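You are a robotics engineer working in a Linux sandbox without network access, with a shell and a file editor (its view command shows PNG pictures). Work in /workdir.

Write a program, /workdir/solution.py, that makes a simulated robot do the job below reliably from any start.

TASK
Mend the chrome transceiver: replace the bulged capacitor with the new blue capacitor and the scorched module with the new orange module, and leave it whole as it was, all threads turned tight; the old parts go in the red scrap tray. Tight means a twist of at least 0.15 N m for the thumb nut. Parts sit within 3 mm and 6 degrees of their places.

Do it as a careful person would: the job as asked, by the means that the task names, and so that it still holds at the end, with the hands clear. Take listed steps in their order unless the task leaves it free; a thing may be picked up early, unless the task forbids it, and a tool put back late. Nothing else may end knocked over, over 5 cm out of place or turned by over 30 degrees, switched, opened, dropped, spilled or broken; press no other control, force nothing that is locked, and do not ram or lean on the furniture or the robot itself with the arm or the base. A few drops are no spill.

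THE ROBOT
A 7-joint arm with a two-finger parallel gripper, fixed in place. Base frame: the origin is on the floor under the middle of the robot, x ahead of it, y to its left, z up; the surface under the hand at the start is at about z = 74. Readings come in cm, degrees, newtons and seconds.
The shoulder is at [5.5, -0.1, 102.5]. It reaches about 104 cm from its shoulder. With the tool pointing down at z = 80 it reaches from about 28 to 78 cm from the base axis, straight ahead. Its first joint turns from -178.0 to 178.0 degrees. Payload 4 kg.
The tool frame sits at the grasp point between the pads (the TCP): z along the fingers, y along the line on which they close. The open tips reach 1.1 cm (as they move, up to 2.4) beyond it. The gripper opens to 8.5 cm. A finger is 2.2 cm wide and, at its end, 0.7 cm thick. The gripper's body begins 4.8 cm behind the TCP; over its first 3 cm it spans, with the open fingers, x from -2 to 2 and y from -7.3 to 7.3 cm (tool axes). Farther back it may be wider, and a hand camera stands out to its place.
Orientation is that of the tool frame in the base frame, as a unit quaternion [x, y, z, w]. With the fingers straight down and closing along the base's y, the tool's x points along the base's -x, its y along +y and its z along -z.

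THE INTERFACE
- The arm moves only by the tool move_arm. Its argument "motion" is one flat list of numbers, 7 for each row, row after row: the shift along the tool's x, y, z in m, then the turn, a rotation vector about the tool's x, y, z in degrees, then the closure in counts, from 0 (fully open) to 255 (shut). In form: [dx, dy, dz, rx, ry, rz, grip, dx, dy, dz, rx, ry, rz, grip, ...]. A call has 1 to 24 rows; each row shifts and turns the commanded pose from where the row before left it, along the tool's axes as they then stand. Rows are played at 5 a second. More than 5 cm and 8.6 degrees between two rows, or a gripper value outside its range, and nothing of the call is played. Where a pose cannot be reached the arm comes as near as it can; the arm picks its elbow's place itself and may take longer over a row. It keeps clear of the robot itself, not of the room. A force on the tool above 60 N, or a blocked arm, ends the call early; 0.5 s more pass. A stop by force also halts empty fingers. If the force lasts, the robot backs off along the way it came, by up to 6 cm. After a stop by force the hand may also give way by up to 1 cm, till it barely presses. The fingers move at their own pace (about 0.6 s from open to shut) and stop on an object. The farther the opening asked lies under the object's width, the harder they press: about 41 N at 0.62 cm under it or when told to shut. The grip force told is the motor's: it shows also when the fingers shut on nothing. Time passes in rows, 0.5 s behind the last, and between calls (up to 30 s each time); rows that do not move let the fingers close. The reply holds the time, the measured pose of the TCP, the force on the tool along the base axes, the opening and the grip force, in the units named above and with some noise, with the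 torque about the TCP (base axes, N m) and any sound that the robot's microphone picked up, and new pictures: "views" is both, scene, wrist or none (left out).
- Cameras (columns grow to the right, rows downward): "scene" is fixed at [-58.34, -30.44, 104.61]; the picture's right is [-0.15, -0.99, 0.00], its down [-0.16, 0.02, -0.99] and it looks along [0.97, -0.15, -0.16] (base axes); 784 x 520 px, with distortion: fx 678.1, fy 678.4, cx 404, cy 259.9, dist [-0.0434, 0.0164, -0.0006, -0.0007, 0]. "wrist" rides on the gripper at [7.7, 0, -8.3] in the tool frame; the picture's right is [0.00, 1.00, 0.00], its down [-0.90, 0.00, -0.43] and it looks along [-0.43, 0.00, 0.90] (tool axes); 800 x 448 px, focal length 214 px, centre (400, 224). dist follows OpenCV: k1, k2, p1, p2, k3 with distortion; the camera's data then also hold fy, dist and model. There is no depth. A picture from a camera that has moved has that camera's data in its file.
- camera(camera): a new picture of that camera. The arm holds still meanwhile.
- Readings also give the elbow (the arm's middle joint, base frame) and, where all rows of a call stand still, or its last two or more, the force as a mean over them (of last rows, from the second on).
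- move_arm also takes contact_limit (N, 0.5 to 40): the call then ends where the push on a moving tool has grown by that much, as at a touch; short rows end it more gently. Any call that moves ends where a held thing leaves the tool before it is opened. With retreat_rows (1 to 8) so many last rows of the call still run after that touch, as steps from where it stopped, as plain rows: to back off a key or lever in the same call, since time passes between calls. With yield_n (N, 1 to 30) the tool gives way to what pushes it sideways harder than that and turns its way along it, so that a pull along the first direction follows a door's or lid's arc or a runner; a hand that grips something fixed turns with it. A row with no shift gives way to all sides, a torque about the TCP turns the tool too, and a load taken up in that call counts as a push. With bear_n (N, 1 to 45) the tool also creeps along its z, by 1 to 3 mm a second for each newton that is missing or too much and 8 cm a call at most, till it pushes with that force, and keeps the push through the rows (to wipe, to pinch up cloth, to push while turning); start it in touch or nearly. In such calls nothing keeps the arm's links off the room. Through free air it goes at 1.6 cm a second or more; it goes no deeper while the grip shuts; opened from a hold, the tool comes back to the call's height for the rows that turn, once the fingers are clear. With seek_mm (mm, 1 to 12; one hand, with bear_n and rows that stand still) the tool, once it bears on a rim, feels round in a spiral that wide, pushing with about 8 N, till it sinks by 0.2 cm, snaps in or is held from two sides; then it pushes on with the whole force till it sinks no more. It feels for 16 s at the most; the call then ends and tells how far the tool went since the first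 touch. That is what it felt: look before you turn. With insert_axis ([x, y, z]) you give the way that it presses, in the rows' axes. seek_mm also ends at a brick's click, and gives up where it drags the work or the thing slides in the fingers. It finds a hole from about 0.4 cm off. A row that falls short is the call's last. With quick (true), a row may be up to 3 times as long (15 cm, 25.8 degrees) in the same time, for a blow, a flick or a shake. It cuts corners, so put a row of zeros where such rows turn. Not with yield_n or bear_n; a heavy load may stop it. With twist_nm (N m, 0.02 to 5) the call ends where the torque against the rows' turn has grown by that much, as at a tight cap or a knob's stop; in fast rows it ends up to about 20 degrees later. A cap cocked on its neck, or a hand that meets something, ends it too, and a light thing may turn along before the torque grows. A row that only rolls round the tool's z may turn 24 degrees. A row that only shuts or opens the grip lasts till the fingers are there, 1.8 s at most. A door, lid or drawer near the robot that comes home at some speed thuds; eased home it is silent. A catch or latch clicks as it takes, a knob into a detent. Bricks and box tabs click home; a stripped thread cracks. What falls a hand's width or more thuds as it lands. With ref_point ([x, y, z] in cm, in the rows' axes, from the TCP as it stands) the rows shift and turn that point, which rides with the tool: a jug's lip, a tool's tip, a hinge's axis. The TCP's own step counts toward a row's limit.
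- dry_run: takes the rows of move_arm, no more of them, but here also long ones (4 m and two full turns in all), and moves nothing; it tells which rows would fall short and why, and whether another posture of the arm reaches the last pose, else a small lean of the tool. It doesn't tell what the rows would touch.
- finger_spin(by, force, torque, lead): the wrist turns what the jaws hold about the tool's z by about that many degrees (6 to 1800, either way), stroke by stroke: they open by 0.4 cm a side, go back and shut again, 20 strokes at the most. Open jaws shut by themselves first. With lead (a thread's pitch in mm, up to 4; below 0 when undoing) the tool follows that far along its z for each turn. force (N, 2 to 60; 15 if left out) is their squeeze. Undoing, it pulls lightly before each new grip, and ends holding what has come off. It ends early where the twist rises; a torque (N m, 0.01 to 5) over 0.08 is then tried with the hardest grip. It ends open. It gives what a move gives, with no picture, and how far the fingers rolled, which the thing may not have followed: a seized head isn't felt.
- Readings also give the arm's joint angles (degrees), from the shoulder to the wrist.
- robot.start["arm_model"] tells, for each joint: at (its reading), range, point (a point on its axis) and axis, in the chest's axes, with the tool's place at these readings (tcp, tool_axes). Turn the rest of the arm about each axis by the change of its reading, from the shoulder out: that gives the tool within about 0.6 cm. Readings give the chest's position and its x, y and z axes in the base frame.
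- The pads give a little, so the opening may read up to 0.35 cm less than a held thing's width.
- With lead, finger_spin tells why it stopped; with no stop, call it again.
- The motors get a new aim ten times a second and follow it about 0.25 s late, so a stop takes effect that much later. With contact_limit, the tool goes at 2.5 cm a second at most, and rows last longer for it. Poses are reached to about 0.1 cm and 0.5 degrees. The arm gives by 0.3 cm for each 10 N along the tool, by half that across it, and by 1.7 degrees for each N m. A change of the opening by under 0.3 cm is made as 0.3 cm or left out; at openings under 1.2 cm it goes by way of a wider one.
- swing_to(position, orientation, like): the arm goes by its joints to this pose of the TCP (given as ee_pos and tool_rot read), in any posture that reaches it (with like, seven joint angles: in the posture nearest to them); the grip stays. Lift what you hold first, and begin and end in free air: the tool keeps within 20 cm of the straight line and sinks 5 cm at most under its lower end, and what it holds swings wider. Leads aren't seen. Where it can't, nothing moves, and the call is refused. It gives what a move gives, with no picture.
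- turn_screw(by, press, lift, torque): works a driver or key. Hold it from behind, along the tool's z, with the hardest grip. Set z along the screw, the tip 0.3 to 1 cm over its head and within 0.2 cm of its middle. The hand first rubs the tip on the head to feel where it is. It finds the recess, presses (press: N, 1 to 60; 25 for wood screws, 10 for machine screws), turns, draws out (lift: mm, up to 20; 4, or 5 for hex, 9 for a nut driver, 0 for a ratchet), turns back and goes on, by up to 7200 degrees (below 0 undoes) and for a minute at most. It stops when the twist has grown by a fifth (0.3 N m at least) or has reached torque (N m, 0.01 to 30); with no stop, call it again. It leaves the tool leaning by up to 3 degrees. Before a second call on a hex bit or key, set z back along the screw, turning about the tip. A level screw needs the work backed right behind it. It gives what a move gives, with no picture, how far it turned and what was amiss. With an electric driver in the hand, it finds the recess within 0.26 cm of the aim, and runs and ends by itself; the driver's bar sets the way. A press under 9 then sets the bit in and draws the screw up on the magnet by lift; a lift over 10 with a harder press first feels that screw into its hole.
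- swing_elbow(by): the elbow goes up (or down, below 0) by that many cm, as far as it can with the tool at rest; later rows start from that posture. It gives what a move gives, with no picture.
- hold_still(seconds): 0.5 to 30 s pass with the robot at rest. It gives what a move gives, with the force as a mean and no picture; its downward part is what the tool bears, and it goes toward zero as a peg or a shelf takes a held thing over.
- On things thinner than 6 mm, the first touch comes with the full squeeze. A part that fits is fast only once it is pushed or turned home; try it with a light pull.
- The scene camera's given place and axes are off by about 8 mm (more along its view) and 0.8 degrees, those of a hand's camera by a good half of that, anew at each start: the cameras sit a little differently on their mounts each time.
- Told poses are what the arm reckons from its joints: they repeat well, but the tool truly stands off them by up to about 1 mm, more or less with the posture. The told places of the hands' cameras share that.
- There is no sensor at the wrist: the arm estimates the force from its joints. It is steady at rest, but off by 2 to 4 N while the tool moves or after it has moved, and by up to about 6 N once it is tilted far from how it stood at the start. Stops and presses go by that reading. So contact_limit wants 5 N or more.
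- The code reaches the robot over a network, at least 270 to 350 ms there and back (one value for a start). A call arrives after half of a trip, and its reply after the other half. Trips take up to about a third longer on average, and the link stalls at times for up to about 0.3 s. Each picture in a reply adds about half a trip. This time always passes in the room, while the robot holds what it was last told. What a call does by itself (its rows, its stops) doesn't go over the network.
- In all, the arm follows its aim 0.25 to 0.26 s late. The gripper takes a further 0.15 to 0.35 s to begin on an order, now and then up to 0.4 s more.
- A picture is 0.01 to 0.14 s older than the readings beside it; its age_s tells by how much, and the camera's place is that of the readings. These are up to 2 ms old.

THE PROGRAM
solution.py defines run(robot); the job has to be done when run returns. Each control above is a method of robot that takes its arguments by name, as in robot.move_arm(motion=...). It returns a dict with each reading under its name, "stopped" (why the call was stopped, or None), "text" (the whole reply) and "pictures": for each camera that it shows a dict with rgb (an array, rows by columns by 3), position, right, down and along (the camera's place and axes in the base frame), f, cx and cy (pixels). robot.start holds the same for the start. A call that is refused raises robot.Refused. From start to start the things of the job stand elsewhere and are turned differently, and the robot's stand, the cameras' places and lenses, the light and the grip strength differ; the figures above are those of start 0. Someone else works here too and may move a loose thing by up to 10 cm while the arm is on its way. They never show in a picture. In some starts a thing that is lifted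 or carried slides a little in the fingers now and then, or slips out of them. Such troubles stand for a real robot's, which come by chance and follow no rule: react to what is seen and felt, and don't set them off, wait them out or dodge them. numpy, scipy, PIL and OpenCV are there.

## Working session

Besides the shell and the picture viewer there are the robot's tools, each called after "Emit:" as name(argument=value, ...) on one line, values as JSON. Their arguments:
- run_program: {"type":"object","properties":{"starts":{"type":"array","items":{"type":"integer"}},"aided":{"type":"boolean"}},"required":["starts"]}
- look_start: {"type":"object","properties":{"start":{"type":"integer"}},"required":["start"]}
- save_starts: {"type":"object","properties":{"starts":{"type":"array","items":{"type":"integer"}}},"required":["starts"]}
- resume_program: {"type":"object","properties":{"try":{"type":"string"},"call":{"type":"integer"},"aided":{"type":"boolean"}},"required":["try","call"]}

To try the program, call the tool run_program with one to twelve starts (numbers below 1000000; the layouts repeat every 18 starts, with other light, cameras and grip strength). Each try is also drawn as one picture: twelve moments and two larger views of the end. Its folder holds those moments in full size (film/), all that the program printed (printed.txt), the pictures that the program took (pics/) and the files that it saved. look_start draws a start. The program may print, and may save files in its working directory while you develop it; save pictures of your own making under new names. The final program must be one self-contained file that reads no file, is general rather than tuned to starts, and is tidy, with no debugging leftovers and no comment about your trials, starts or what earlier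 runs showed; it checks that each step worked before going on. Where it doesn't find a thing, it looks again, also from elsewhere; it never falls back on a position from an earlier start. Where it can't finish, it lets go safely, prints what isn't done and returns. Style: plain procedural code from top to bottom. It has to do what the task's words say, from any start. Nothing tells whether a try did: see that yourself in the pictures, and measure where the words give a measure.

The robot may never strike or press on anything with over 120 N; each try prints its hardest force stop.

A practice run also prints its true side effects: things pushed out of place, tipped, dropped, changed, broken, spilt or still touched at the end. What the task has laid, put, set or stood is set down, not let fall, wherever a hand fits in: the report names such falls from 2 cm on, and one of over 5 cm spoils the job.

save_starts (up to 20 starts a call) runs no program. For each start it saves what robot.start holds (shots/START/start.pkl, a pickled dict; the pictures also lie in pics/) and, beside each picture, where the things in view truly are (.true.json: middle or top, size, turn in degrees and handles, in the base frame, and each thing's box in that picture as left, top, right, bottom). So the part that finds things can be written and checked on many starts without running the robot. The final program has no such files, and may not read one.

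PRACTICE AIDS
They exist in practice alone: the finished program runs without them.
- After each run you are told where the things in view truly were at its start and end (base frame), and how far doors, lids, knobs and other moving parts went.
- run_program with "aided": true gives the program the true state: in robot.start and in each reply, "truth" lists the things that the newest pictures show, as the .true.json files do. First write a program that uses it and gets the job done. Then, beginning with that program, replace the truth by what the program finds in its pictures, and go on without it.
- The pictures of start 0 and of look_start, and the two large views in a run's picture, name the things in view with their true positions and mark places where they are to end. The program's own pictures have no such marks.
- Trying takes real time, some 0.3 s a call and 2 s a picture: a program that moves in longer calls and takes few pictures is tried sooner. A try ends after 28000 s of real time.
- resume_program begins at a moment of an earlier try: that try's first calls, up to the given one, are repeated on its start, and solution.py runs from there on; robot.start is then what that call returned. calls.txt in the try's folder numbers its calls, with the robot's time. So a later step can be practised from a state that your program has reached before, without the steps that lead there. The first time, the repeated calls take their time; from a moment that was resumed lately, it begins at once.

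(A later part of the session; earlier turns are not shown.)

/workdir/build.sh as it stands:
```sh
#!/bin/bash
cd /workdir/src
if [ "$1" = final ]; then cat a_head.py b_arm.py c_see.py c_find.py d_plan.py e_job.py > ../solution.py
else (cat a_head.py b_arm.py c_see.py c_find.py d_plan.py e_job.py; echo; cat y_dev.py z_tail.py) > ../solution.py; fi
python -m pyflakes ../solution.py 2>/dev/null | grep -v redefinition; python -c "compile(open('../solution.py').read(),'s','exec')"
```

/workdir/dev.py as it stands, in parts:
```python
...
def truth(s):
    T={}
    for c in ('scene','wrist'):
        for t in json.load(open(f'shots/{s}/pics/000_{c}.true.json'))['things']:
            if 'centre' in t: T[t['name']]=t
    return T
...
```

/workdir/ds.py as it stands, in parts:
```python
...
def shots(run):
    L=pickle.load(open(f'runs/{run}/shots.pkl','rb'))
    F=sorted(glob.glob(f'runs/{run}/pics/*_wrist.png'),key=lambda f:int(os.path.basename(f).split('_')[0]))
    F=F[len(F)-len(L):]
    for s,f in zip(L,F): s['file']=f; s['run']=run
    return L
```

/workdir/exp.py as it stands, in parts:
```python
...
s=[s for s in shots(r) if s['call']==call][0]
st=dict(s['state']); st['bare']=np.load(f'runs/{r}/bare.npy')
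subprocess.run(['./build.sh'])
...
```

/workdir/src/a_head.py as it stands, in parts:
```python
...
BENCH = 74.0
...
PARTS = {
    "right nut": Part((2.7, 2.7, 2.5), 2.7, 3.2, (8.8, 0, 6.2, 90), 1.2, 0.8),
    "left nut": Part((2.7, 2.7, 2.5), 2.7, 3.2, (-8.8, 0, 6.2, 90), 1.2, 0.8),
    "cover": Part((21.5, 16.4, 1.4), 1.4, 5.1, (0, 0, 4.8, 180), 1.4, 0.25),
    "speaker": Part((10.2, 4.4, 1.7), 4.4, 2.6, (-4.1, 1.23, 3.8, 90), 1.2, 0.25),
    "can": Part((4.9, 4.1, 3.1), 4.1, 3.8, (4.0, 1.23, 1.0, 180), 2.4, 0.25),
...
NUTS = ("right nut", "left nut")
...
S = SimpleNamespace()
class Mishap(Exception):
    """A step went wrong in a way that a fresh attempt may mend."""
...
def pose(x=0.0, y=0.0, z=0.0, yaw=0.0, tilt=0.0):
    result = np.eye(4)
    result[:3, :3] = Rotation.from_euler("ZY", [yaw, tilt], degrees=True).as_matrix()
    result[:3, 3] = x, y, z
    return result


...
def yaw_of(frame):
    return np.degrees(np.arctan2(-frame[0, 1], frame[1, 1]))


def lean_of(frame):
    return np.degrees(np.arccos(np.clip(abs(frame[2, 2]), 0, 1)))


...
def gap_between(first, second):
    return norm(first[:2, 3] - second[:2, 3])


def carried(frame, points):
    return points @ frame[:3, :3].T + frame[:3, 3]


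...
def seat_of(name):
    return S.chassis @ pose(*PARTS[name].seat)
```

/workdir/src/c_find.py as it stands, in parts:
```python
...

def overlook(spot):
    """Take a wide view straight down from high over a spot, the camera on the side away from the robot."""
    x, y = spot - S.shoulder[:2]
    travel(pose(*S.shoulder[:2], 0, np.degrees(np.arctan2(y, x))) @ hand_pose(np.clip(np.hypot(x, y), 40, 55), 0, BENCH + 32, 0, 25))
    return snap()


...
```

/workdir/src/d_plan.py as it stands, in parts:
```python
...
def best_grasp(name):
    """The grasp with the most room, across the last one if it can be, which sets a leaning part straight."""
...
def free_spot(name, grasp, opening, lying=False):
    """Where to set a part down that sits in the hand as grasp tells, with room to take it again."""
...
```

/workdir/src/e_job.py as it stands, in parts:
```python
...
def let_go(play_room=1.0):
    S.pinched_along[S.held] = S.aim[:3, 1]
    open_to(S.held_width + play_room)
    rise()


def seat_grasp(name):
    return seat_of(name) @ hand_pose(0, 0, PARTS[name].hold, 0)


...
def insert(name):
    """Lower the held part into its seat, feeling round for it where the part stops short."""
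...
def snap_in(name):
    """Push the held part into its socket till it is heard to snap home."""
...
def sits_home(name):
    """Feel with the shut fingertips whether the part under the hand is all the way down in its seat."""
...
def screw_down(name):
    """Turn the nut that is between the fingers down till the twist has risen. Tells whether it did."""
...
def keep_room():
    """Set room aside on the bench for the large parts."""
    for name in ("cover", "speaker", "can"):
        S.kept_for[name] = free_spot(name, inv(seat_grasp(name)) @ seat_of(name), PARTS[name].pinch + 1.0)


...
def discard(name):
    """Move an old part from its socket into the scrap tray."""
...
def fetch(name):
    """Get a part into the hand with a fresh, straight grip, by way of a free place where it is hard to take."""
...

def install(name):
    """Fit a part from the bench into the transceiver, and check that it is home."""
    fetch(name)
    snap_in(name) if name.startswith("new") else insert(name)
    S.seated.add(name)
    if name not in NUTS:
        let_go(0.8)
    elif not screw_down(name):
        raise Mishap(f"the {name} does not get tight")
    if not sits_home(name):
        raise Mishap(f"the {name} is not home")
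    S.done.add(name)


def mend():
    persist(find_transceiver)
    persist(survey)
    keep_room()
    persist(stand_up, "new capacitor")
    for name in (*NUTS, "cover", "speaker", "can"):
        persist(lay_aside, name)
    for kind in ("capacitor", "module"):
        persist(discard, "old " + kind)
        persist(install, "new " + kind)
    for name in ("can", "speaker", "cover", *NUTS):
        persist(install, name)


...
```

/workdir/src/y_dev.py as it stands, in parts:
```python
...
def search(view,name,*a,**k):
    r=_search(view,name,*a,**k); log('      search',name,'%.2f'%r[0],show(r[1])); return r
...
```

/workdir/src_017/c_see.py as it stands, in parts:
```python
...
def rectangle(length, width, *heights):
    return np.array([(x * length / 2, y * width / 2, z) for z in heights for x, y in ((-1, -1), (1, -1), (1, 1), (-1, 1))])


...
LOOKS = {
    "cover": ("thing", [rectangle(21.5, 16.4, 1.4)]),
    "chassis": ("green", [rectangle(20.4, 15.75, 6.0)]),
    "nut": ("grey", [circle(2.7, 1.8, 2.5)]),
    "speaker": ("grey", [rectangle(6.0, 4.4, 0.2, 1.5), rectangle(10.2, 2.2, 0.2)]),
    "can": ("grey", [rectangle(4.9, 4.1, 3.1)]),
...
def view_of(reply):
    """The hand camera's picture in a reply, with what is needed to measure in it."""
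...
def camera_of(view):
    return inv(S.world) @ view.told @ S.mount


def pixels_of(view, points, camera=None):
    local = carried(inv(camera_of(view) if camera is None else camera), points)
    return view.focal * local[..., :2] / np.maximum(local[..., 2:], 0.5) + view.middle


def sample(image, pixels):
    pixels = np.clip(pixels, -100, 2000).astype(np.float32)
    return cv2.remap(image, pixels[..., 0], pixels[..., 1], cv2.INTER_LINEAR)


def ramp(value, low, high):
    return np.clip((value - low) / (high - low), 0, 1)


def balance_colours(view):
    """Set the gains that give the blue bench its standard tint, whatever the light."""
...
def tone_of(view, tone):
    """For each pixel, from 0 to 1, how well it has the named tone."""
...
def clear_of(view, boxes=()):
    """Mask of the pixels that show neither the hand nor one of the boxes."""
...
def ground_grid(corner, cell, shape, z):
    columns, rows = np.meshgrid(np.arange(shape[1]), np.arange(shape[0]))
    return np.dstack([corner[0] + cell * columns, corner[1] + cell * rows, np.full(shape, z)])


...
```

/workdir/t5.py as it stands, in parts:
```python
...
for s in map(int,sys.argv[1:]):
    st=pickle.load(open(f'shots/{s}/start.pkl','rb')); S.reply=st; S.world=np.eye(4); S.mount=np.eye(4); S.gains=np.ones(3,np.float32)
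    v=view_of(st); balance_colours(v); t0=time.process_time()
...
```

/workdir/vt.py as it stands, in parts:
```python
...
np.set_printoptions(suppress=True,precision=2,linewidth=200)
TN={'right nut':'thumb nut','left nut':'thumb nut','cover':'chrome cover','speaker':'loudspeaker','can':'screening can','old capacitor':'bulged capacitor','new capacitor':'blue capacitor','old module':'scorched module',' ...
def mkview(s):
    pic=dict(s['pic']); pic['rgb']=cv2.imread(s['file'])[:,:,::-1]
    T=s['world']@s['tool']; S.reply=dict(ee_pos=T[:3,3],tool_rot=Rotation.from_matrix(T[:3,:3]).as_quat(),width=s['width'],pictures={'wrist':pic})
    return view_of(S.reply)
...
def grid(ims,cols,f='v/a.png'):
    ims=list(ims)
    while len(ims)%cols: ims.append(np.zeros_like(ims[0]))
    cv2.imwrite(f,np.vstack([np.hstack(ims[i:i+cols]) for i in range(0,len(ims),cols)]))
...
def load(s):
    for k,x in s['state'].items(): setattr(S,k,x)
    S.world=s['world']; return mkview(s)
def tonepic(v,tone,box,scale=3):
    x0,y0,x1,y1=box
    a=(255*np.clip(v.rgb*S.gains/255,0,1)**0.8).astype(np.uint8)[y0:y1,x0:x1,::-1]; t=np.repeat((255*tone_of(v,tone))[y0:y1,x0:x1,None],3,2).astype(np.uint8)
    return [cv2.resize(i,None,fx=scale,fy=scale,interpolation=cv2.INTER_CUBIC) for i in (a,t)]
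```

```bash
cd /workdir && python - <<'E'
p='src/e_job.py'; s=open(p).read()
a=s.index('def install'); b=s.index('def mend')
s=s[:a]+'''def install(name):
    """Fit a part from the bench into the transceiver, and check that it is home."""
    fetch(name)
    snap_in(name) if name.startswith("new") else insert(name)
    S.seated.add(name)
    if name not in NUTS:
        let_go(0.8)
    elif not screw_down(name):
        raise Mishap(f"the {name} does not get tight")
    if not sits_home(name) and not name.startswith("new"):
        raise Mishap(f"the {name} is not home")
    S.done.add(name)


'''+s[b:]
open(p,'w').write(s)
E
./build.sh; cat > plantest.py <<'E'
from vt import *
import sys
exec(open('/workdir/src/e_job.py').read())
for r in sys.argv[1:]:
    L=[s for s in shots(r) if s['name']=='new capacitor' and 'new capacitor' in s['state']['place']]
    if not L: continue
    load(L[0]); S.bare=np.load(f'runs/{r}/bare.npy'); S.kept_for={}; S.pinched_along={}
    t=time.time(); keep_room(); out=[r]+['%s %.0f,%.0f,%.0f'%(k[:3],*f[:2,3],yaw_of(f)) for k,f in S.kept_for.items()]+['|']
    n='new capacitor'
    try:
      for k in range(3):
        if lean_of(S.place[n])<45: break
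        g,w,o,st=best_grasp(n); S.grasp=inv(g)@S.place[n]; S.aim=g; ly=lean_of(S.grasp)>68
        S.place[n]=f=free_spot(n,S.grasp,2.8,ly); out+=['cap %.0f,%.0f l%.0f'%(*f[:2,3],lean_of(g))]
      for n in (*NUTS,'cover','speaker','can'):
        S.seated.discard(n); S.aim=seat_grasp(n); S.place[n]=f=free_spot(n,inv(seat_grasp(n))@seat_of(n),PARTS[n].pinch+1); S.kept_for.pop(n,None); out+=['%s %.0f,%.0f,%.0f'%(n[:3],*f[:2,3],yaw_of(f))]
      for n in ('new capacitor','new module'):
        g,w,o,st=best_grasp(n); out+=[n[4:7],str(st)]
        S.aim=g; f=free_spot(n,inv(g)@S.place[n],w+1); out+=['%.0f,%.0f'%(*f[:2,3],)]
    except Exception as e: out+=[repr(e)]
    print(*out,'%.1fs'%(time.time()-t))
E
python plantest.py 017_start{1,2,4,5,6,7,8,9,10,11,12} 016_start{3,6,13}
```

```text
017_start1 cov -23,0,90 spe -12,-16,-0 can 8,-15,90 | cap 28,-4 l35 rig 0,-15,90 lef -22,-16,90 cov -26,0,180 spe -13,-15,180 can 7,-15,180 cap True 14,-16 mod True 14,-16 2.0s
017_start2 cov -24,0,90 spe -13,-16,-0 can 0,-15,90 | cap 12,-16 l0 cap -22,-16 l35 rig 13,-16,90 lef 19,-16,90 cov -27,0,180 spe -13,-15,180 can 0,-15,180 cap True -22,-12 mod True 7,-14 1.6s
017_start4 cov -23,-1,90 spe -12,-16,-0 can 0,-15,90 | cap 14,-16 l0 cap -21,-16 l28 rig 7,-15,90 lef 13,-16,90 cov -26,-2,180 spe -12,-15,-0 can 0,-15,180 cap True 19,-16 mod True 19,-16 2.1s
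017_start5 cov -23,0,90 spe -17,-16,-0 can -5,-15,90 | cap 8,-14 l35 rig 14,-14,60 lef -27,-16,90 cov -26,-1,180 spe -16,-15,180 can -5,-15,180 cap True 8,-14 mod True 29,-14 1.2s
017_start6 cov -22,0,90 spe -11,-16,180 can 1,-16,90 | cap 8,-15 l0 cap -26,-15 l35 rig 8,-15,90 lef -32,-16,90 cov -25,0,180 spe -16,-15,180 can 1,-15,180 cap True -6,-15 mod False -6,-15 1.4s
017_start7 cov -23,0,90 spe -12,-15,-0 can 2,-15,90 | cap 28,-15 l28 rig 9,-14,90 lef -22,-15,90 cov -26,0,180 spe -13,-14,-0 can 0,-15,180 cap True -28,-12 mod True -28,-13 1.4s
017_start8 cov -23,0,90 spe -12,-16,-0 can 0,-15,90 | cap 12,-15 l0 cap 7,-15 l35 rig -22,-16,90 lef 13,-16,90 cov -26,0,180 spe -13,-15,-0 can 0,-15,180 cap True 7,-15 mod True 15,-3 1.5s
017_start9 cov -23,-2,90 spe 13,-15,-0 can -3,-15,90 | cap 22,-15 l28 rig -10,-15,90 lef 28,-1,90 cov -26,0,180 spe -20,-14,180 can -3,-15,180 cap True 9,-14 mod True 4,-14 1.3s
017_start10 cov -22,1,90 spe -12,-15,-0 can 1,-15,90 | cap 28,-4 l35 rig 8,-15,90 lef 14,-16,90 cov -25,1,180 spe -12,-14,-0 can -2,-14,180 cap True -21,-11 mod True -22,-12 1.5s
017_start11 cov -23,-1,90 spe -12,-16,-0 can 0,-15,90 | cap 22,-16 l35 rig 15,-16,90 lef -22,-16,90 cov -26,-1,180 spe -12,-15,-0 can 0,-15,180 cap True 21,-16 mod True 7,-15 1.4s
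017_start12 cov -30,1,90 spe -16,-12,90 can 0,-14,90 | cap 6,-15 l0 cap -15,1 l35 rig -7,-14,90 lef 7,-14,90 cov -30,4,180 spe -16,-12,90 can 0,-14,180 cap True -15,1 mod True 13,-15 1.6s
016_start3 cov -30,0,90 spe -16,-12,90 can 0,-15,90 | cap 11,-15 l0 cap -15,1 l35 rig 7,-15,90 lef -7,-15,90 cov -29,0,90 spe -15,-13,90 can 0,-15,180 cap True -15,-1 mod True 13,-16 1.1s
016_start13 cov -22,0,90 spe 12,-16,-0 can 0,-15,90 | cap 28,-4 l35 rig -7,-15,90 lef -13,-15,90 cov -25,0,180 spe -23,-14,-0 can 0,-15,180 cap True 7,-14 mod True 7,-14 1.0s
```

Emit:
run_program(starts=[18,3,5,8,11,12,13,14,15,16,17,24], aided=true)

```text
start 18: the program ran to its end; ended at 1295 s after 362 calls; force stops 0; side effects: none; picture: runs/023_start18/film.png
truly, at the start (base frame, cm): chrome cover middle [35.9, -43.0, 81.0], turned -135.0 degrees; blue capacitor middle [13.0, -44.6, 74.9], turned 133.0 degrees; orange module middle [26.3, -52.7, 75.2], turned 77.0 degrees; thumb nut middle [42.1, -36.8, 81.4], turned -135.0 degrees; thumb nut middle [29.7, -49.2, 81.4], turned -135.0 degrees; red scrap tray top [18.7, -59.4, 74.4], turned 58.0 degrees; transceiver chassis middle [35.5, -42.5, 77.7], turned -135.0 degrees; transceiver leaflet middle [56.5, -59.1, 87.3], turned -152.0 degrees
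truly, at the end (base frame, cm): loudspeaker middle [33.7, -24.1, 74.8], turned -45.0 degrees; chrome cover middle [54.4, -24.7, 76.2], turned -135.0 degrees; blue capacitor middle [39.6, -41.0, 76.2], turned -56.0 degrees; orange module middle [39.0, -45.4, 76.0], turned -135.0 degrees; screening can middle [25.3, -32.4, 75.5], turned -135.0 degrees; thumb nut middle [15.4, -40.9, 75.2], turned -106.0 degrees; thumb nut middle [20.3, -37.4, 75.2], turned 74.0 degrees; bulged capacitor middle [17.9, -60.7, 75.7], turned 167.0 degrees; scorched module middle [20.0, -57.5, 75.6], turned 58.0 degrees; red scrap tray top [18.7, -59.4, 74.4], turned 58.0 degrees; transceiver chassis middle [35.5, -42.5, 77.7], turned -135.0 degrees; red scrap tray middle [18.7, -59.4, 75.1], turned 58.0 degrees; transceiver leaflet middle [56.5, -59.1, 87.3], turned -152.0 degrees; short bubble sheet middle [6.9, -68.4, 74.2], its own corners [[3.4, -55.0, 74.2], [-6.5, -64.9, 74.2], [10.4, -81.9, 74.2], [20.3, -72.0, 74.2]], 100% lying open
the transceiver is nowhere to be seen: trying again
the new module slipped out of the fingers: trying again
the fingers did not get the new module: trying again
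the fingers did not get the new module: trying again
the fingers did not get the new module: trying again
the fingers did not get the new module: trying again
the fingers did not get the new module: trying again
the fingers did not get the new module: trying again
Giving up: a step failed again and again: install new module
Not done: the right nut is not fitted and checked
Not done: the left nut is not fitted and checked
Not done: the cover is not fitted and checked
Not done: the speaker is not fitted and checked
Not done: the can is not fitted and checked
Not done: the new module is not fitted and checked
sim 1295.2 real 779 cpu 38

start 3: the program ran to its end; ended at 1647 s after 568 calls; force stops 0; side effects: none; picture: runs/023_start3/film.png
truly, at the start (base frame, cm): chrome cover middle [43.0, -50.1, 81.0], turned -135.0 degrees; blue capacitor middle [55.6, -37.7, 74.9], turned -105.0 degrees; orange module middle [18.8, -52.2, 75.2], turned -111.0 degrees; thumb nut middle [49.2, -43.9, 81.4], turned -135.0 degrees; thumb nut middle [36.8, -56.3, 81.4], turned -135.0 degrees
truly, at the end (base frame, cm): chrome cover middle [43.1, -50.1, 81.0], turned -135.0 degrees; thumb nut middle [37.4, -34.6, 75.2], turned 72.0 degrees; thumb nut middle [55.1, -38.0, 75.3], turned 105.0 degrees; bulged capacitor middle [29.9, -69.3, 75.7], turned 135.0 degrees; scorched module middle [32.7, -66.7, 75.6], turned -135.0 degrees; red scrap tray top [31.0, -68.5, 74.4], turned -135.0 degrees; transceiver chassis middle [42.5, -49.6, 77.7], turned -135.0 degrees; transceiver leaflet middle [57.1, -73.0, 87.3], turned -131.0 degrees; red scrap tray middle [31.0, -68.5, 75.1], turned -135.0 degrees
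the fingers did not get the right nut: trying again
the right nut is nowhere to be seen: trying again
the right nut is nowhere to be seen: trying again
the right nut is nowhere to be seen: trying again
the right nut is nowhere to be seen: trying again
the right nut is nowhere to be seen: trying again
the right nut is nowhere to be seen: trying again
Giving up: a step failed again and again: install right nut
Not done: the right nut is not fitted and checked
Not done: the left nut is not fitted and checked
sim 1647.3 real 1040 cpu 46

start 5: the program ran to its end; ended at 1801 s after 481 calls; force stops 0; side effects: none; picture: runs/023_start5/film.png
truly, at the start (base frame, cm): chrome cover middle [46.5, -53.6, 81.0], turned -135.0 degrees; blue capacitor middle [19.0, -59.5, 74.9], turned 116.0 degrees; orange module middle [35.5, -43.0, 75.2], turned -126.0 degrees; thumb nut middle [52.7, -47.4, 81.4], turned -135.0 degrees; thumb nut middle [40.3, -59.8, 81.4], turned -135.0 degrees; red scrap tray top [33.4, -67.7, 74.4], turned -170.0 degrees; transceiver chassis middle [46.1, -53.1, 77.7], turned -135.0 degrees; red scrap tray middle [33.4, -67.7, 75.1], turned -170.0 degrees
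truly, at the end (base frame, cm): chrome cover middle [46.6, -53.7, 81.0], turned -135.0 degrees; thumb nut middle [52.7, -47.4, 81.4], turned -97.0 degrees; thumb nut middle [40.3, -59.8, 81.4], turned -131.0 degrees; bulged capacitor middle [32.2, -69.4, 75.7], turned 100.0 degrees; scorched module middle [34.7, -66.1, 75.6], turned 99.0 degrees; red scrap tray top [33.4, -67.7, 74.4], turned -170.0 degrees; transceiver chassis middle [46.1, -53.1, 77.7], turned -135.0 degrees; red scrap tray middle [33.4, -67.7, 75.1], turned -170.0 degrees; transceiver leaflet middle [62.7, -80.9, 87.3], turned -140.0 degrees
the can is not home: trying again
sim 1800.7 real 1209 cpu 39

start 8: the program ran to its end; ended at 235 s after 102 calls; force stops 0; side effects: none; picture: runs/023_start8/film.png
truly, at the start (base frame, cm): chrome cover middle [50.1, -43.0, 81.0], turned -135.0 degrees; blue capacitor middle [25.3, -57.9, 74.9], turned -90.0 degrees; orange module middle [22.8, -48.2, 75.2], turned -84.0 degrees; thumb nut middle [56.3, -36.8, 81.4], turned -135.0 degrees; thumb nut middle [43.8, -49.2, 81.4], turned -135.0 degrees; red scrap tray top [39.9, -59.8, 74.4], turned 21.0 degrees; short bubble sheet middle [21.1, -68.5, 74.2], its own corners [[17.5, -55.0, 74.2], [7.6, -64.9, 74.2], [24.6, -81.9, 74.2], [34.5, -72.0, 74.2]], 100% lying open; red scrap tray middle [39.9, -59.8, 75.1], turned 21.0 degrees; transceiver chassis middle [49.6, -42.5, 77.7], turned -135.0 degrees
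truly, at the end (base frame, cm): chrome cover middle [50.1, -43.0, 81.0], turned -135.0 degrees; blue capacitor middle [25.3, -57.9, 74.9], turned -90.0 degrees; orange module middle [22.8, -48.2, 75.2], turned -84.0 degrees; thumb nut middle [56.3, -36.8, 81.4], turned -135.0 degrees; thumb nut middle [43.8, -49.2, 81.4], turned -135.0 degrees; red scrap tray top [39.9, -59.8, 74.4], turned 21.0 degrees; short bubble sheet middle [21.1, -68.5, 74.2], its own corners [[17.5, -55.0, 74.2], [7.6, -64.9, 74.2], [24.6, -81.9, 74.2], [34.5, -72.0, 74.2]], 100% lying open; red scrap tray middle [39.9, -59.8, 75.1], turned 21.0 degrees; long bubble sheet middle [-1.9, -91.4, 74.2], its own corners [[-25.3, -97.8, 74.2], [-8.3, -114.8, 74.2], [21.4, -85.1, 74.2], [4.4, -68.1, 74.2]], 100% lying open; transceiver chassis middle [49.6, -42.5, 77.7], turned -135.0 degrees
a place was out of reach: trying again
a place was out of reach: trying again
a place was out of reach: trying again
a place was out of reach: trying again
a place was out of reach: trying again
a place was out of reach: trying again
a place was out of reach: trying again
Giving up: a step failed again and again: stand_up new capacitor
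Not done: the right nut is not fitted and checked
Not done: the left nut is not fitted and checked
Not done: the cover is not fitted and checked
Not done: the speaker is not fitted and checked
Not done: the can is not fitted and checked
Not done: the old capacitor is not in the scrap tray
Not done: the new capacitor is not fitted and checked
Not done: the old module is not in the scrap tray
Not done: the new module is not fitted and checked
sim 235.1 real 141 cpu 15

start 11: the program ran to its end; ended at 1701 s after 433 calls; force stops 0; side effects: none; picture: runs/023_start11/film.png
truly, at the start (base frame, cm): chrome cover middle [43.0, 50.1, 81.0], turned -45.0 degrees; blue capacitor middle [58.4, 25.5, 74.9], turned -75.0 degrees; orange module middle [38.7, 33.2, 75.2], turned 21.0 degrees; thumb nut middle [36.8, 56.3, 81.4], turned -45.0 degrees; thumb nut middle [49.2, 43.8, 81.4], turned -45.0 degrees; red scrap tray top [61.4, 38.0, 74.4], turned -45.0 degrees; transceiver chassis middle [42.5, 49.6, 77.7], turned -45.0 degrees
truly, at the end (base frame, cm): chrome cover middle [43.0, 50.0, 81.0], turned -45.0 degrees; thumb nut middle [36.7, 56.3, 81.4], turned 18.0 degrees; thumb nut middle [49.2, 43.8, 81.4], turned -164.0 degrees; bulged capacitor middle [60.9, 38.4, 75.7], turned 75.0 degrees; scorched module middle [63.8, 35.5, 75.6], turned -45.0 degrees; red scrap tray top [61.4, 38.0, 74.4], turned -45.0 degrees; transceiver chassis middle [42.5, 49.6, 77.7], turned -45.0 degrees; transceiver leaflet middle [57.0, 73.6, 87.3], turned -34.0 degrees; red scrap tray middle [61.4, 38.0, 75.1], turned -45.0 degrees
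sim 1700.5 real 1096 cpu 39

start 12: the program ran to its end; ended at 1697 s after 443 calls; force stops 0; side effects: none; picture: runs/023_start12/film.png
truly, at the start (base frame, cm): chrome cover middle [43.0, -50.1, 81.0], turned -135.0 degrees; blue capacitor middle [55.8, -39.5, 74.9], turned -115.0 degrees; orange module middle [21.4, -50.4, 75.2], turned 123.0 degrees; thumb nut middle [49.2, -43.9, 81.4], turned -135.0 degrees; thumb nut middle [36.8, -56.3, 81.4], turned -135.0 degrees; red scrap tray top [31.0, -65.1, 74.4], turned 26.0 degrees; short bubble sheet middle [14.0, -75.5, 74.2], its own corners [[10.5, -62.1, 74.2], [0.6, -72.0, 74.2], [17.5, -89.0, 74.2], [27.4, -79.1, 74.2]], 100% lying open; red scrap tray middle [31.0, -65.1, 75.1], turned 26.0 degrees
truly, at the end (base frame, cm): chrome cover middle [43.0, -50.1, 81.0], turned -135.0 degrees; thumb nut middle [49.2, -43.8, 81.4], turned -110.0 degrees; thumb nut middle [36.8, -56.3, 81.4], turned -149.0 degrees; bulged capacitor middle [29.6, -65.9, 75.7], turned 116.0 degrees; scorched module middle [33.3, -64.1, 75.6], turned -154.0 degrees; red scrap tray top [31.0, -65.1, 74.4], turned 26.0 degrees; transceiver chassis middle [42.5, -49.6, 77.7], turned -135.0 degrees; red scrap tray middle [31.0, -65.1, 75.1], turned 26.0 degrees; transceiver leaflet middle [54.8, -76.1, 87.3], turned -133.0 degrees
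sim 1697.0 real 1111 cpu 37

start 13: the program ran to its end; ended at 141 s after 70 calls; force stops 0; side effects: none; picture: runs/023_start13/film.png
truly, at the start (base frame, cm): chrome cover middle [35.9, -43.0, 81.0], turned -135.0 degrees; blue capacitor middle [10.0, -57.6, 74.9], turned 8.0 degrees; orange module middle [6.8, -50.4, 75.2], turned -122.0 degrees; thumb nut middle [42.1, -36.8, 81.4], turned -135.0 degrees; thumb nut middle [29.7, -49.2, 81.4], turned -135.0 degrees; red scrap tray top [23.9, -61.4, 74.4], turned -135.0 degrees; short bubble sheet middle [6.9, -68.4, 74.2], its own corners [[3.4, -55.0, 74.2], [-6.5, -64.9, 74.2], [10.5, -81.9, 74.2], [20.4, -72.0, 74.2]], 100% lying open
truly, at the end (base frame, cm): chrome cover middle [35.9, -43.0, 81.0], turned -135.0 degrees; blue capacitor middle [10.0, -57.6, 74.9], turned 8.0 degrees; orange module middle [6.8, -50.4, 75.2], turned -122.0 degrees; thumb nut middle [42.1, -36.8, 81.4], turned -135.0 degrees; thumb nut middle [29.7, -49.2, 81.4], turned -135.0 degrees; red scrap tray top [23.9, -61.4, 74.4], turned -135.0 degrees; transceiver chassis middle [35.5, -42.5, 77.7], turned -135.0 degrees; transceiver leaflet middle [47.1, -68.6, 87.3], turned -126.0 degrees; red scrap tray middle [23.9, -61.4, 75.1], turned -135.0 degrees
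the transceiver is nowhere to be seen: trying again
the transceiver is nowhere to be seen: trying again
the transceiver is nowhere to be seen: trying again
the transceiver is nowhere to be seen: trying again
the transceiver is nowhere to be seen: trying again
the transceiver is nowhere to be seen: trying again
the transceiver is nowhere to be seen: trying again
Giving up: a step failed again and again: find_transceiver
Not done: the right nut is not fitted and checked
Not done: the left nut is not fitted and checked
Not done: the cover is not fitted and checked
Not done: the speaker is not fitted and checked
Not done: the can is not fitted and checked
Not done: the old capacitor is not in the scrap tray
Not done: the new capacitor is not fitted and checked
Not done: the old module is not in the scrap tray
Not done: the new module is not fitted and checked
sim 140.2 real 98 cpu 14

start 14: the program ran to its end; ended at 1725 s after 438 calls; force stops 0; side effects: none; picture: runs/023_start14/film.png
truly, at the start (base frame, cm): chrome cover middle [43.0, 50.1, 81.0], turned -45.0 degrees; blue capacitor middle [50.7, 19.5, 74.9], turned 76.0 degrees; orange module middle [46.9, 24.7, 75.2], turned -142.0 degrees; thumb nut middle [36.8, 56.3, 81.4], turned -45.0 degrees; thumb nut middle [49.2, 43.8, 81.4], turned -45.0 degrees; red scrap tray top [58.1, 36.1, 74.4], turned -64.0 degrees; transceiver chassis middle [42.5, 49.6, 77.7], turned -45.0 degrees
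truly, at the end (base frame, cm): chrome cover middle [43.0, 50.0, 81.0], turned -45.0 degrees; thumb nut middle [36.8, 56.2, 81.4], turned 35.0 degrees; thumb nut middle [49.2, 43.8, 81.4], turned 11.0 degrees; bulged capacitor middle [58.4, 34.7, 75.7], turned -153.0 degrees; scorched module middle [57.0, 38.4, 75.6], turned -64.0 degrees; red scrap tray top [58.1, 36.1, 74.4], turned -64.0 degrees; transceiver chassis middle [42.5, 49.6, 77.7], turned -45.0 degrees; transceiver leaflet middle [68.0, 64.6, 87.3], turned -47.0 degrees; red scrap tray middle [58.1, 36.1, 75.1], turned -64.0 degrees
sim 1724.8 real 1149 cpu 40

start 15: the program ran to its end; ended at 149 s after 70 calls; force stops 0; side effects: none; picture: runs/023_start15/film.png
truly, at the start (base frame, cm): chrome cover middle [50.1, -50.1, 81.0], turned -135.0 degrees; blue capacitor middle [18.7, -59.2, 74.9], turned -77.0 degrees; orange module middle [40.0, -40.6, 75.2], turned 61.0 degrees; thumb nut middle [56.3, -43.9, 81.4], turned -135.0 degrees; thumb nut middle [43.8, -56.3, 81.4], turned -135.0 degrees; red scrap tray top [40.5, -66.8, 74.4], turned 123.0 degrees
truly, at the end (base frame, cm): chrome cover middle [50.1, -50.1, 81.0], turned -135.0 degrees; blue capacitor middle [18.7, -59.2, 74.9], turned -77.0 degrees; orange module middle [40.0, -40.6, 75.2], turned 61.0 degrees; thumb nut middle [56.3, -43.9, 81.4], turned -135.0 degrees; thumb nut middle [43.8, -56.3, 81.4], turned -135.0 degrees; red scrap tray top [40.5, -66.8, 74.4], turned 123.0 degrees
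the transceiver is nowhere to be seen: trying again
the transceiver is nowhere to be seen: trying again
the transceiver is nowhere to be seen: trying again
the transceiver is nowhere to be seen: trying again
the transceiver is nowhere to be seen: trying again
the transceiver is nowhere to be seen: trying again
the transceiver is nowhere to be seen: trying again
Giving up: a step failed again and again: find_transceiver
Not done: the right nut is not fitted and checked
Not done: the left nut is not fitted and checked
Not done: the cover is not fitted and checked
Not done: the speaker is not fitted and checked
Not done: the can is not fitted and checked
Not done: the old capacitor is not in the scrap tray
Not done: the new capacitor is not fitted and checked
Not done: the old module is not in the scrap tray
Not done: the new module is not fitted and checked
sim 148.8 real 103 cpu 14

start 16: the program ran to its end; ended at 144 s after 70 calls; force stops 0; side effects: none; picture: runs/023_start16/film.png
truly, at the start (base frame, cm): chrome cover middle [43.0, -43.0, 81.0], turned -135.0 degrees; blue capacitor middle [20.7, -61.0, 74.9], turned -44.0 degrees; orange module middle [27.9, -38.8, 75.2], turned 22.0 degrees; thumb nut middle [49.2, -36.8, 81.4], turned -135.0 degrees; thumb nut middle [36.8, -49.2, 81.4], turned -135.0 degrees; red scrap tray top [29.2, -58.1, 74.4], turned 132.0 degrees; transceiver chassis middle [42.5, -42.5, 77.7], turned -135.0 degrees; red scrap tray middle [29.2, -58.1, 75.1], turned 132.0 degrees
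truly, at the end (base frame, cm): chrome cover middle [43.0, -43.0, 81.0], turned -135.0 degrees; blue capacitor middle [20.7, -61.0, 74.9], turned -44.0 degrees; orange module middle [27.9, -38.8, 75.2], turned 22.0 degrees; thumb nut middle [49.2, -36.8, 81.4], turned -135.0 degrees; thumb nut middle [36.8, -49.2, 81.4], turned -135.0 degrees; red scrap tray top [29.2, -58.1, 74.4], turned 132.0 degrees
the transceiver is nowhere to be seen: trying again
the transceiver is nowhere to be seen: trying again
the transceiver is nowhere to be seen: trying again
the transceiver is nowhere to be seen: trying again
the transceiver is nowhere to be seen: trying again
the transceiver is nowhere to be seen: trying again
the transceiver is nowhere to be seen: trying again
Giving up: a step failed again and again: find_transceiver
Not done: the right nut is not fitted and checked
Not done: the left nut is not fitted and checked
Not done: the cover is not fitted and checked
Not done: the speaker is not fitted and checked
Not done: the can is not fitted and checked
Not done: the old capacitor is not in the scrap tray
Not done: the new capacitor is not fitted and checked
Not done: the old module is not in the scrap tray
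Not done: the new module is not fitted and checked
sim 143.9 real 106 cpu 15

start 17: the program ran to its end; ended at 1825 s after 489 calls; force stops 0; side effects: none; picture: runs/023_start17/film.png
truly, at the start (base frame, cm): chrome cover middle [35.9, -43.0, 81.0], turned -135.0 degrees; blue capacitor middle [8.8, -48.4, 74.9], turned -106.0 degrees; orange module middle [14.7, -39.4, 75.2], turned -67.0 degrees; thumb nut middle [42.1, -36.8, 81.4], turned -135.0 degrees; thumb nut middle [29.7, -49.2, 81.4], turned -135.0 degrees; red scrap tray top [21.6, -57.9, 74.4], turned -115.0 degrees; transceiver chassis middle [35.5, -42.5, 77.7], turned -135.0 degrees; transceiver leaflet middle [61.9, -49.2, 87.3], turned -127.0 degrees; red scrap tray middle [21.6, -57.9, 75.1], turned -115.0 degrees
truly, at the end (base frame, cm): chrome cover middle [35.9, -43.0, 81.0], turned -136.0 degrees; thumb nut middle [42.1, -36.8, 81.4], turned -123.0 degrees; thumb nut middle [29.6, -49.1, 81.4], turned 108.0 degrees; bulged capacitor middle [22.1, -56.6, 75.7], turned 155.0 degrees; scorched module middle [20.3, -60.3, 75.6], turned 65.0 degrees; red scrap tray top [21.6, -57.9, 74.4], turned -115.0 degrees; transceiver chassis middle [35.4, -42.5, 77.7], turned -136.0 degrees; transceiver leaflet middle [61.9, -49.2, 87.3], turned -127.0 degrees; red scrap tray middle [21.6, -57.9, 75.1], turned -115.0 degrees
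sim 1824.6 real 1180 cpu 41

start 24: the program ran to its end; ended at 1884 s after 501 calls; force stops 0; side effects: none; picture: runs/023_start24/film.png
truly, at the start (base frame, cm): chrome cover middle [43.0, -43.0, 81.0], turned -135.0 degrees; blue capacitor middle [21.0, -51.6, 75.4], turned 123.0 degrees; orange module middle [25.1, -44.1, 75.2], turned -66.0 degrees; thumb nut middle [49.2, -36.8, 81.4], turned -135.0 degrees; thumb nut middle [36.8, -49.2, 81.4], turned -135.0 degrees; red scrap tray top [31.3, -59.1, 74.4], turned -136.0 degrees
truly, at the end (base frame, cm): chrome cover middle [43.1, -43.1, 81.0], turned -135.0 degrees; thumb nut middle [49.2, -36.8, 81.4], turned -67.0 degrees; thumb nut middle [36.8, -49.3, 81.4], turned 69.0 degrees; bulged capacitor middle [31.3, -56.9, 75.7], turned 135.0 degrees; scorched module middle [29.5, -60.8, 75.6], turned -135.0 degrees; red scrap tray top [31.3, -59.1, 74.4], turned -135.0 degrees; transceiver chassis middle [42.5, -42.6, 77.7], turned -135.0 degrees; transceiver leaflet middle [67.4, -60.3, 87.3], turned -127.0 degrees; red scrap tray middle [31.3, -59.1, 75.1], turned -135.0 degrees
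sim 1884.2 real 1211 cpu 42
```

```bash
cd /workdir && for s in 13 15 16 18; do echo == $s; head -22 runs/023_start$s/log.txt | grep -v move_ | cut -c1-110; done; python - <<'E'
from vt import *
ims=[]
for r,i in (('023_start13',0),('023_start13',2),('023_start15',2),('023_start16',2)):
    L=shots(r); v=load(L[i]); balance_colours(v); v.tones={}
    a,t=tonepic(v,'thing',(0,0,800,448),0.8); ims+=[a,t]; print(S.gains)
grid(ims,2)
E
```

```text
== 13
>> find_transceiver
   1    4.2 swing  -9.77 -43.92 106.01 y-109 l 25 w8.53 F[-1 -1 -2] q3=9  
      search cover 0.54 28.60 -72.66 78.80 yaw 105.0
   3    8.6 swing  22.20 -52.36 105.95 y -72 l 25 w8.53 F[-1 -1 -2] q3=-3  
      search cover 0.48 36.09 -42.51 78.80 yaw 40.0
   5   12.2 swing  36.10 -42.50 105.98 y -54 l 25 w8.53 F[ 0 -1 -1] q3=1  
      search cover 0.35 90.03 -49.40 78.80 yaw 65.0
   7   16.3 swing  52.98 -27.71 106.00 y -31 l 25 w8.53 F[0 0 1] q3=-1  
      search cover 0.52 57.89 -54.23 78.80 yaw 145.0
   9   19.8 swing  43.66 -39.57 106.04 y -46 l 25 w8.53 F[1 0 0] q3=0  
      search cover 0.39 37.10 -40.83 78.80 yaw 35.0
!! find_transceiver the transceiver is nowhere to be seen
>> find_transceiver
  11   22.6 swing  43.65 -39.54 106.03 y -46 l 25 w8.53 F[1 0 0] q3=0  
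      search cover 0.39 37.11 -40.83 78.80 yaw 35.0
  13   25.9 swing  37.05 -40.85 106.02 y -52 l 25 w8.53 F[ 2 -1 -2] q3=2  
== 15
>> find_transceiver
   1    8.3 swing  47.32 -12.84 105.97 y -17 l 25 w8.51 F[-1  1  0] q3=13  
      search cover 0.49 76.63 -48.34 78.80 yaw 35.0
   3   12.3 swing  51.61 -31.42 106.01 y -34 l 25 w8.51 F[ 0  2 -1] q3=0  
      search cover 0.49 100.34 12.15 78.80 yaw 135.0
   5   17.0 swing  60.63   6.88 105.95 y   8 l 25 w8.51 F[1 0 0] q3=-1  
      search cover 0.62 79.93 -44.46 78.80 yaw 35.0
   7   21.6 swing  53.46 -28.69 105.99 y -31 l 25 w8.51 F[-1  1  0] q3=0  
      search cover 0.43 96.66 8.72 78.80 yaw 125.0
   9   25.9 swing  60.83   5.08 105.99 y   6 l 25 w8.51 F[0 2 1] q3=0  
      search cover 0.64 80.12 -44.49 78.80 yaw 35.0
!! find_transceiver the transceiver is nowhere to be seen
>> find_transceiver
  11   28.7 swing  60.84   5.03 106.00 y   6 l 25 w8.51 F[0 2 1] q3=0  
      search cover 0.65 80.12 -44.49 78.80 yaw 35.0
  13   33.0 swing  53.41 -28.68 106.02 y -31 l 25 w8.51 F[0 2 0] q3=0  
== 16
>> find_transceiver
   1    7.2 swing  29.43 -35.30 105.99 y -56 l 25 w8.51 F[-1  0  1] q3=-5  
      search cover 0.81 42.53 -42.72 78.80 yaw 45.0
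   3   11.0 swing  41.71 -41.78 105.97 y -49 l 25 w8.51 F[-1  0  1] q3=0  
      search cover 0.27 93.80 -46.60 78.80 yaw 5.0
   5   14.9 swing  54.28 -25.84 105.99 y -28 l 25 w8.51 F[-2  1  0] q3=-1  
      search cover 0.39 86.17 13.12 78.80 yaw 135.0
   7   19.4 swing  59.80   8.81 105.98 y   9 l 25 w8.51 F[-2  1  1] q3=-1  
      search cover 0.45 100.69 -41.43 78.80 yaw 25.0
   9   23.7 swing  56.04 -22.18 106.00 y -23 l 25 w8.51 F[-1  0  1] q3=0  
      search cover 0.83 42.61 -43.07 78.80 yaw 45.0
!! find_transceiver the transceiver is nowhere to be seen
>> find_transceiver
  11   26.5 swing  56.06 -22.13 106.01 y -23 l 25 w8.51 F[-1  0  1] q3=0  
      search cover 0.83 42.61 -43.08 78.80 yaw 45.0
  13   30.6 swing  41.53 -41.86 105.99 y -49 l 25 w8.51 F[-1  1  0] q3=0  
== 18
>> find_transceiver
   1    8.0 swing  38.70 -24.90 106.00 y -37 l 25 w8.53 F[ 0  0 -1] q3=6  
      search cover 0.42 95.52 1.17 78.80 yaw 155.0
   3   12.4 swing  60.76   0.58 105.97 y   1 l 25 w8.53 F[-3 -1 -4] q3=-2  
      search cover 0.66 64.60 -47.97 78.80 yaw 30.0
   5   17.2 swing  48.59 -35.10 105.98 y -39 l 25 w8.53 F[-1 -1 -3] q3=0  
      search cover 0.41 78.70 11.92 78.80 yaw 135.0
   7   22.4 swing  60.01   8.82 106.03 y  10 l 25 w8.53 F[-2  0 -2] q3=-1  
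      search cover 0.66 64.94 -45.51 78.80 yaw 20.0
   9   27.5 swing  49.47 -33.83 105.97 y -37 l 25 w8.53 F[-2  0 -3] q3=0  
      search cover 0.49 37.98 -38.97 78.80 yaw 15.0
!! find_transceiver the transceiver is nowhere to be seen
>> find_transceiver
  11   30.4 swing  49.51 -33.78 105.96 y -37 l 25 w8.53 F[-2  0 -3] q3=0  
      search cover 0.49 37.98 -38.97 78.80 yaw 15.0
  13   34.1 swing  37.98 -38.99 106.02 y -50 l 25 w8.53 F[-2 -1 -2] q3=0  
[0.95 1.   1.04]
[0.95 1.   1.05]
[0.88 1.   1.06]
[0.88 1.   1.11]
```

View /workdir/v/a.png

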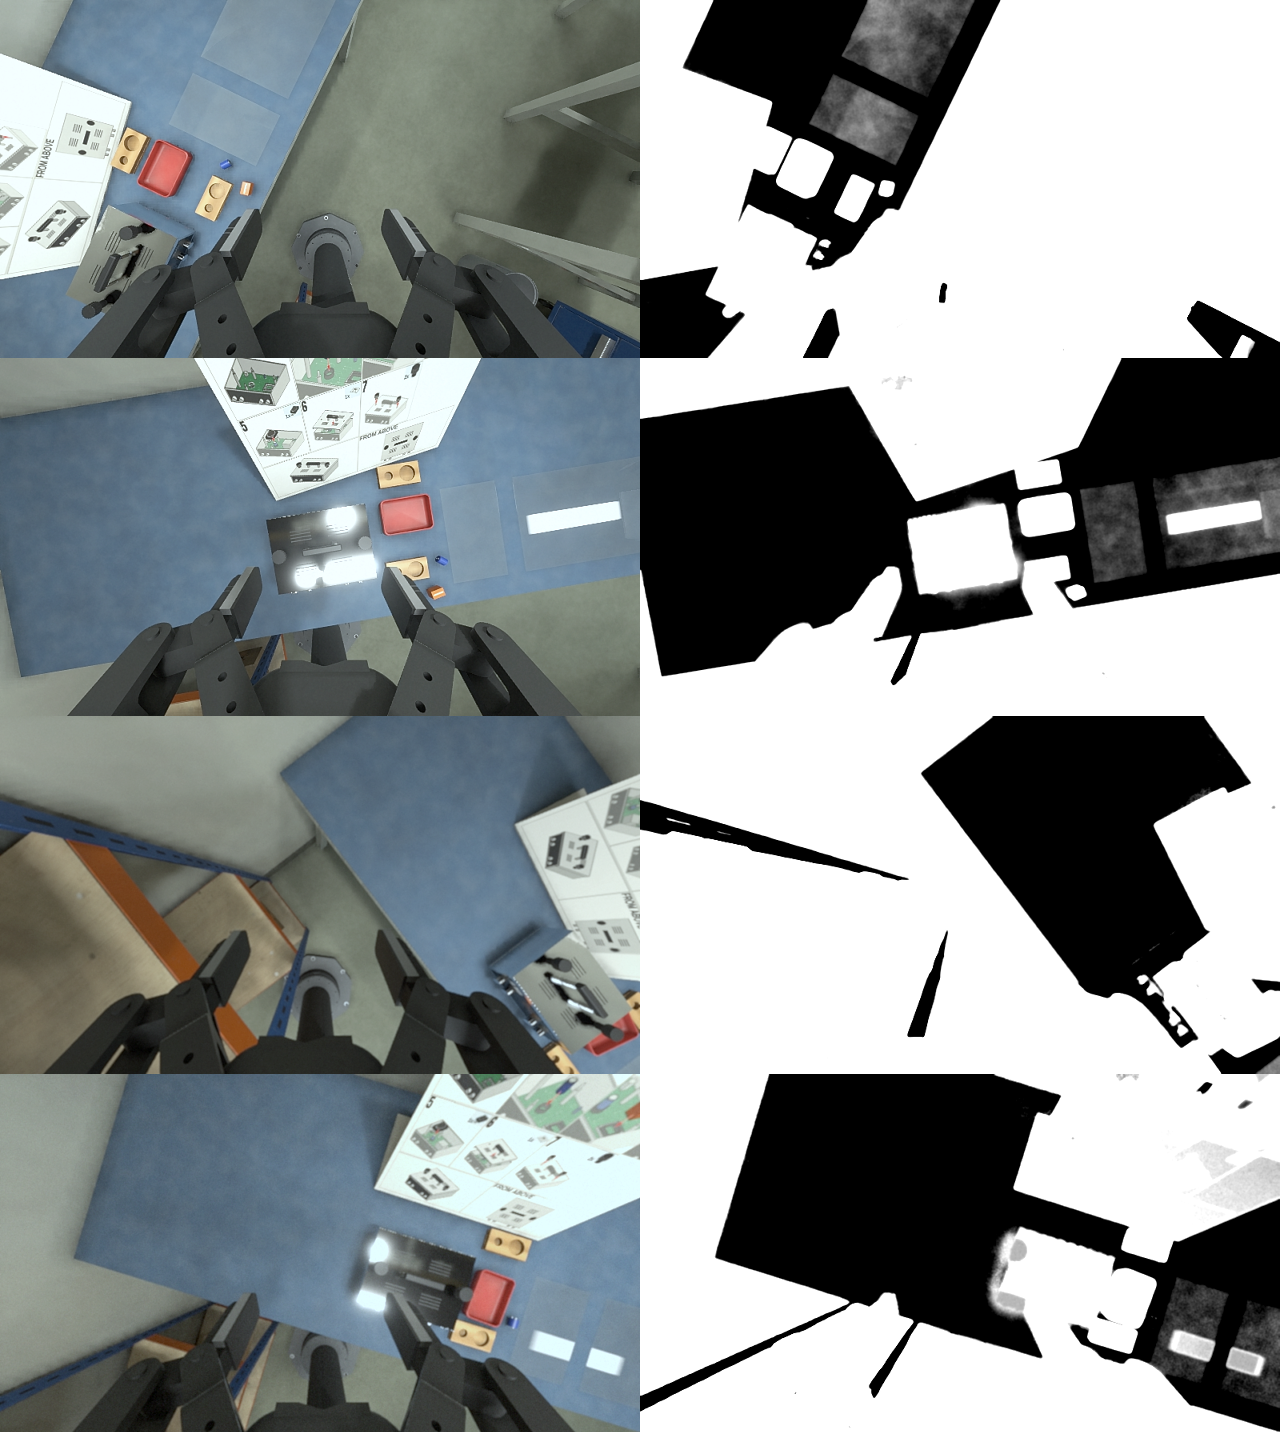

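```bash
cd /workdir && cat > t8.py <<'E'
from vt import *
import dev,sys,glob
def views():
    for s in range(18):
        st=pickle.load(open(f'shots/{s}/start.pkl','rb')); S.reply=st; S.world=np.eye(4); yield s,'st',view_of(st)
    for r in sorted(glob.glob('runs/023_*')):
        s=int(r.split('start')[1]); seen=[]
        for sh in shots(r[5:]):
            if sh['tag'].startswith('overlook') and all(norm(sh['tool'][:2,3]-p)>8 for p in seen):
                seen.append(sh['tool'][:2,3]); S.world=np.eye(4); yield s,len(seen),mkview(sh)
def bench_in(view):
    grid = ground_grid(camera_of(view)[:2, 3] - 70, 1.0, (140, 140), BENCH)
    bare = sample(tone_of(view, "bench") * clear_of(view), pixels_of(view, grid)) > 0.5
    bare = cv2.morphologyEx(bare.astype(np.uint8), cv2.MORPH_OPEN, np.ones((4, 4)))
    return cv2.convexHull(grid[bare>0][:, :2].astype(np.float32))[:, 0],bare
ims=[]
LOOKS['c2']=('dim',LOOKS['cover'][1])
for s,k,v in views():
    S.mount=np.eye(4); S.gains=np.ones(3,np.float32); balance_colours(v); tone_of(v,'bare')
    red, green, blue = ((cv2.GaussianBlur(v.rgb, (0, 0), 0.8) + 6) * S.gains).transpose(2, 0, 1)
    level=np.average(blue, weights=v.tones["bare"] + 1e-6)
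    v.tones['bench']=v.tones['bare']*ramp((blue-green)/blue,0.26,0.22)*ramp(blue/level,0.45,0.6)
    v.tones['dim']=v.tones['grey']*(1-0.7*ramp(np.minimum(red,blue)/level,1.1,1.35))
    S.bench,bare=bench_in(v)
    sc,F=search(v,'c2',pose(*camera_of(v)[:2,3],78.8),55,range(0,180,5))
    t=dev.truth(s%18)['chrome cover']; T=pose(*t['centre'][:2],78.8,t['yaw'])
    print(s,k,'%.2f'%sc,'%.0f'%gap_between(F,T),'%.0f'%((yaw_of(F)-yaw_of(T)+90)%180-90),end=' | ')
    im=np.repeat(bare[...,None]*160,3,2).astype(np.uint8); c=camera_of(v)[:2,3]-70
    cv2.polylines(im,[(S.bench-c).astype(np.int32)],True,(255,0,0))
    for G,col in((T,(0,255,0)),(F,(0,0,255))): cv2.polylines(im,[(carried(G,rectangle(21.5,16.4,0))[:,:2]-c).astype(np.int32)],True,col)
    im=im[::-1].copy(); cv2.putText(im,f'{s} {k} {sc:.2f}',(2,12),0,0.4,(0,255,255)); ims.append(im)
grid(ims,11)
E
python t8.py
```

```text
0 st 0.59 0 0 | 1 st 0.52 0 0 | 2 st 0.65 1 0 | 3 st 0.33 3 0 | 4 st 0.65 0 0 | 5 st 0.56 3 0 | 6 st 0.65 2 0 | 7 st 0.57 2 0 | 8 st 0.55 3 0 | 9 st 0.59 2 0 | 10 st 0.68 0 0 | 11 st 0.58 3 0 | 12 st 0.39 35 -90 | 13 st 0.49 6 5 | 14 st 0.43 2 0 | 15 st 0.43 3 0 | 16 st 0.59 1 0 | 17 st 0.61 1 0 | 11 1 0.62 2 0 | 11 2 0.83 0 0 | 12 1 0.65 1 0 | 12 2 0.79 1 0 | 13 1 0.34 50 50 | 13 2 0.79 0 0 | 13 3 0.52 0 0 | 13 4 0.56 3 0 | 13 5 0.54 1 0 | 13 6 0.37 69 0 | 13 7 0.41 23 -80 | 13 8 0.58 4 85 | 14 1 0.57 3 0 | 14 2 0.79 0 0 | 15 1 0.54 3 0 | 15 2 0.55 1 0 | 15 3 0.29 48 -50 | 16 1 0.66 1 0 | 16 2 0.55 1 0 | 16 3 0.66 2 0 | 16 4 0.35 62 -10 | 16 5 0.53 1 -10 | 17 1 0.78 1 0 | 17 2 0.54 1 0 | 18 1 0.65 0 0 | 18 2 0.33 63 0 | 18 3 0.47 0 0 | 18 4 0.35 69 0 | 18 5 0.51 1 -5 | 24 1 0.72 1 0 | 24 2 0.62 1 5 | 3 1 0.52 3 0 | 3 2 0.77 0 0 | 5 1 0.56 1 0 | 5 2 0.70 0 0 | 8 1 0.66 1 0 | 8 2 0.76 0 0 | 
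```

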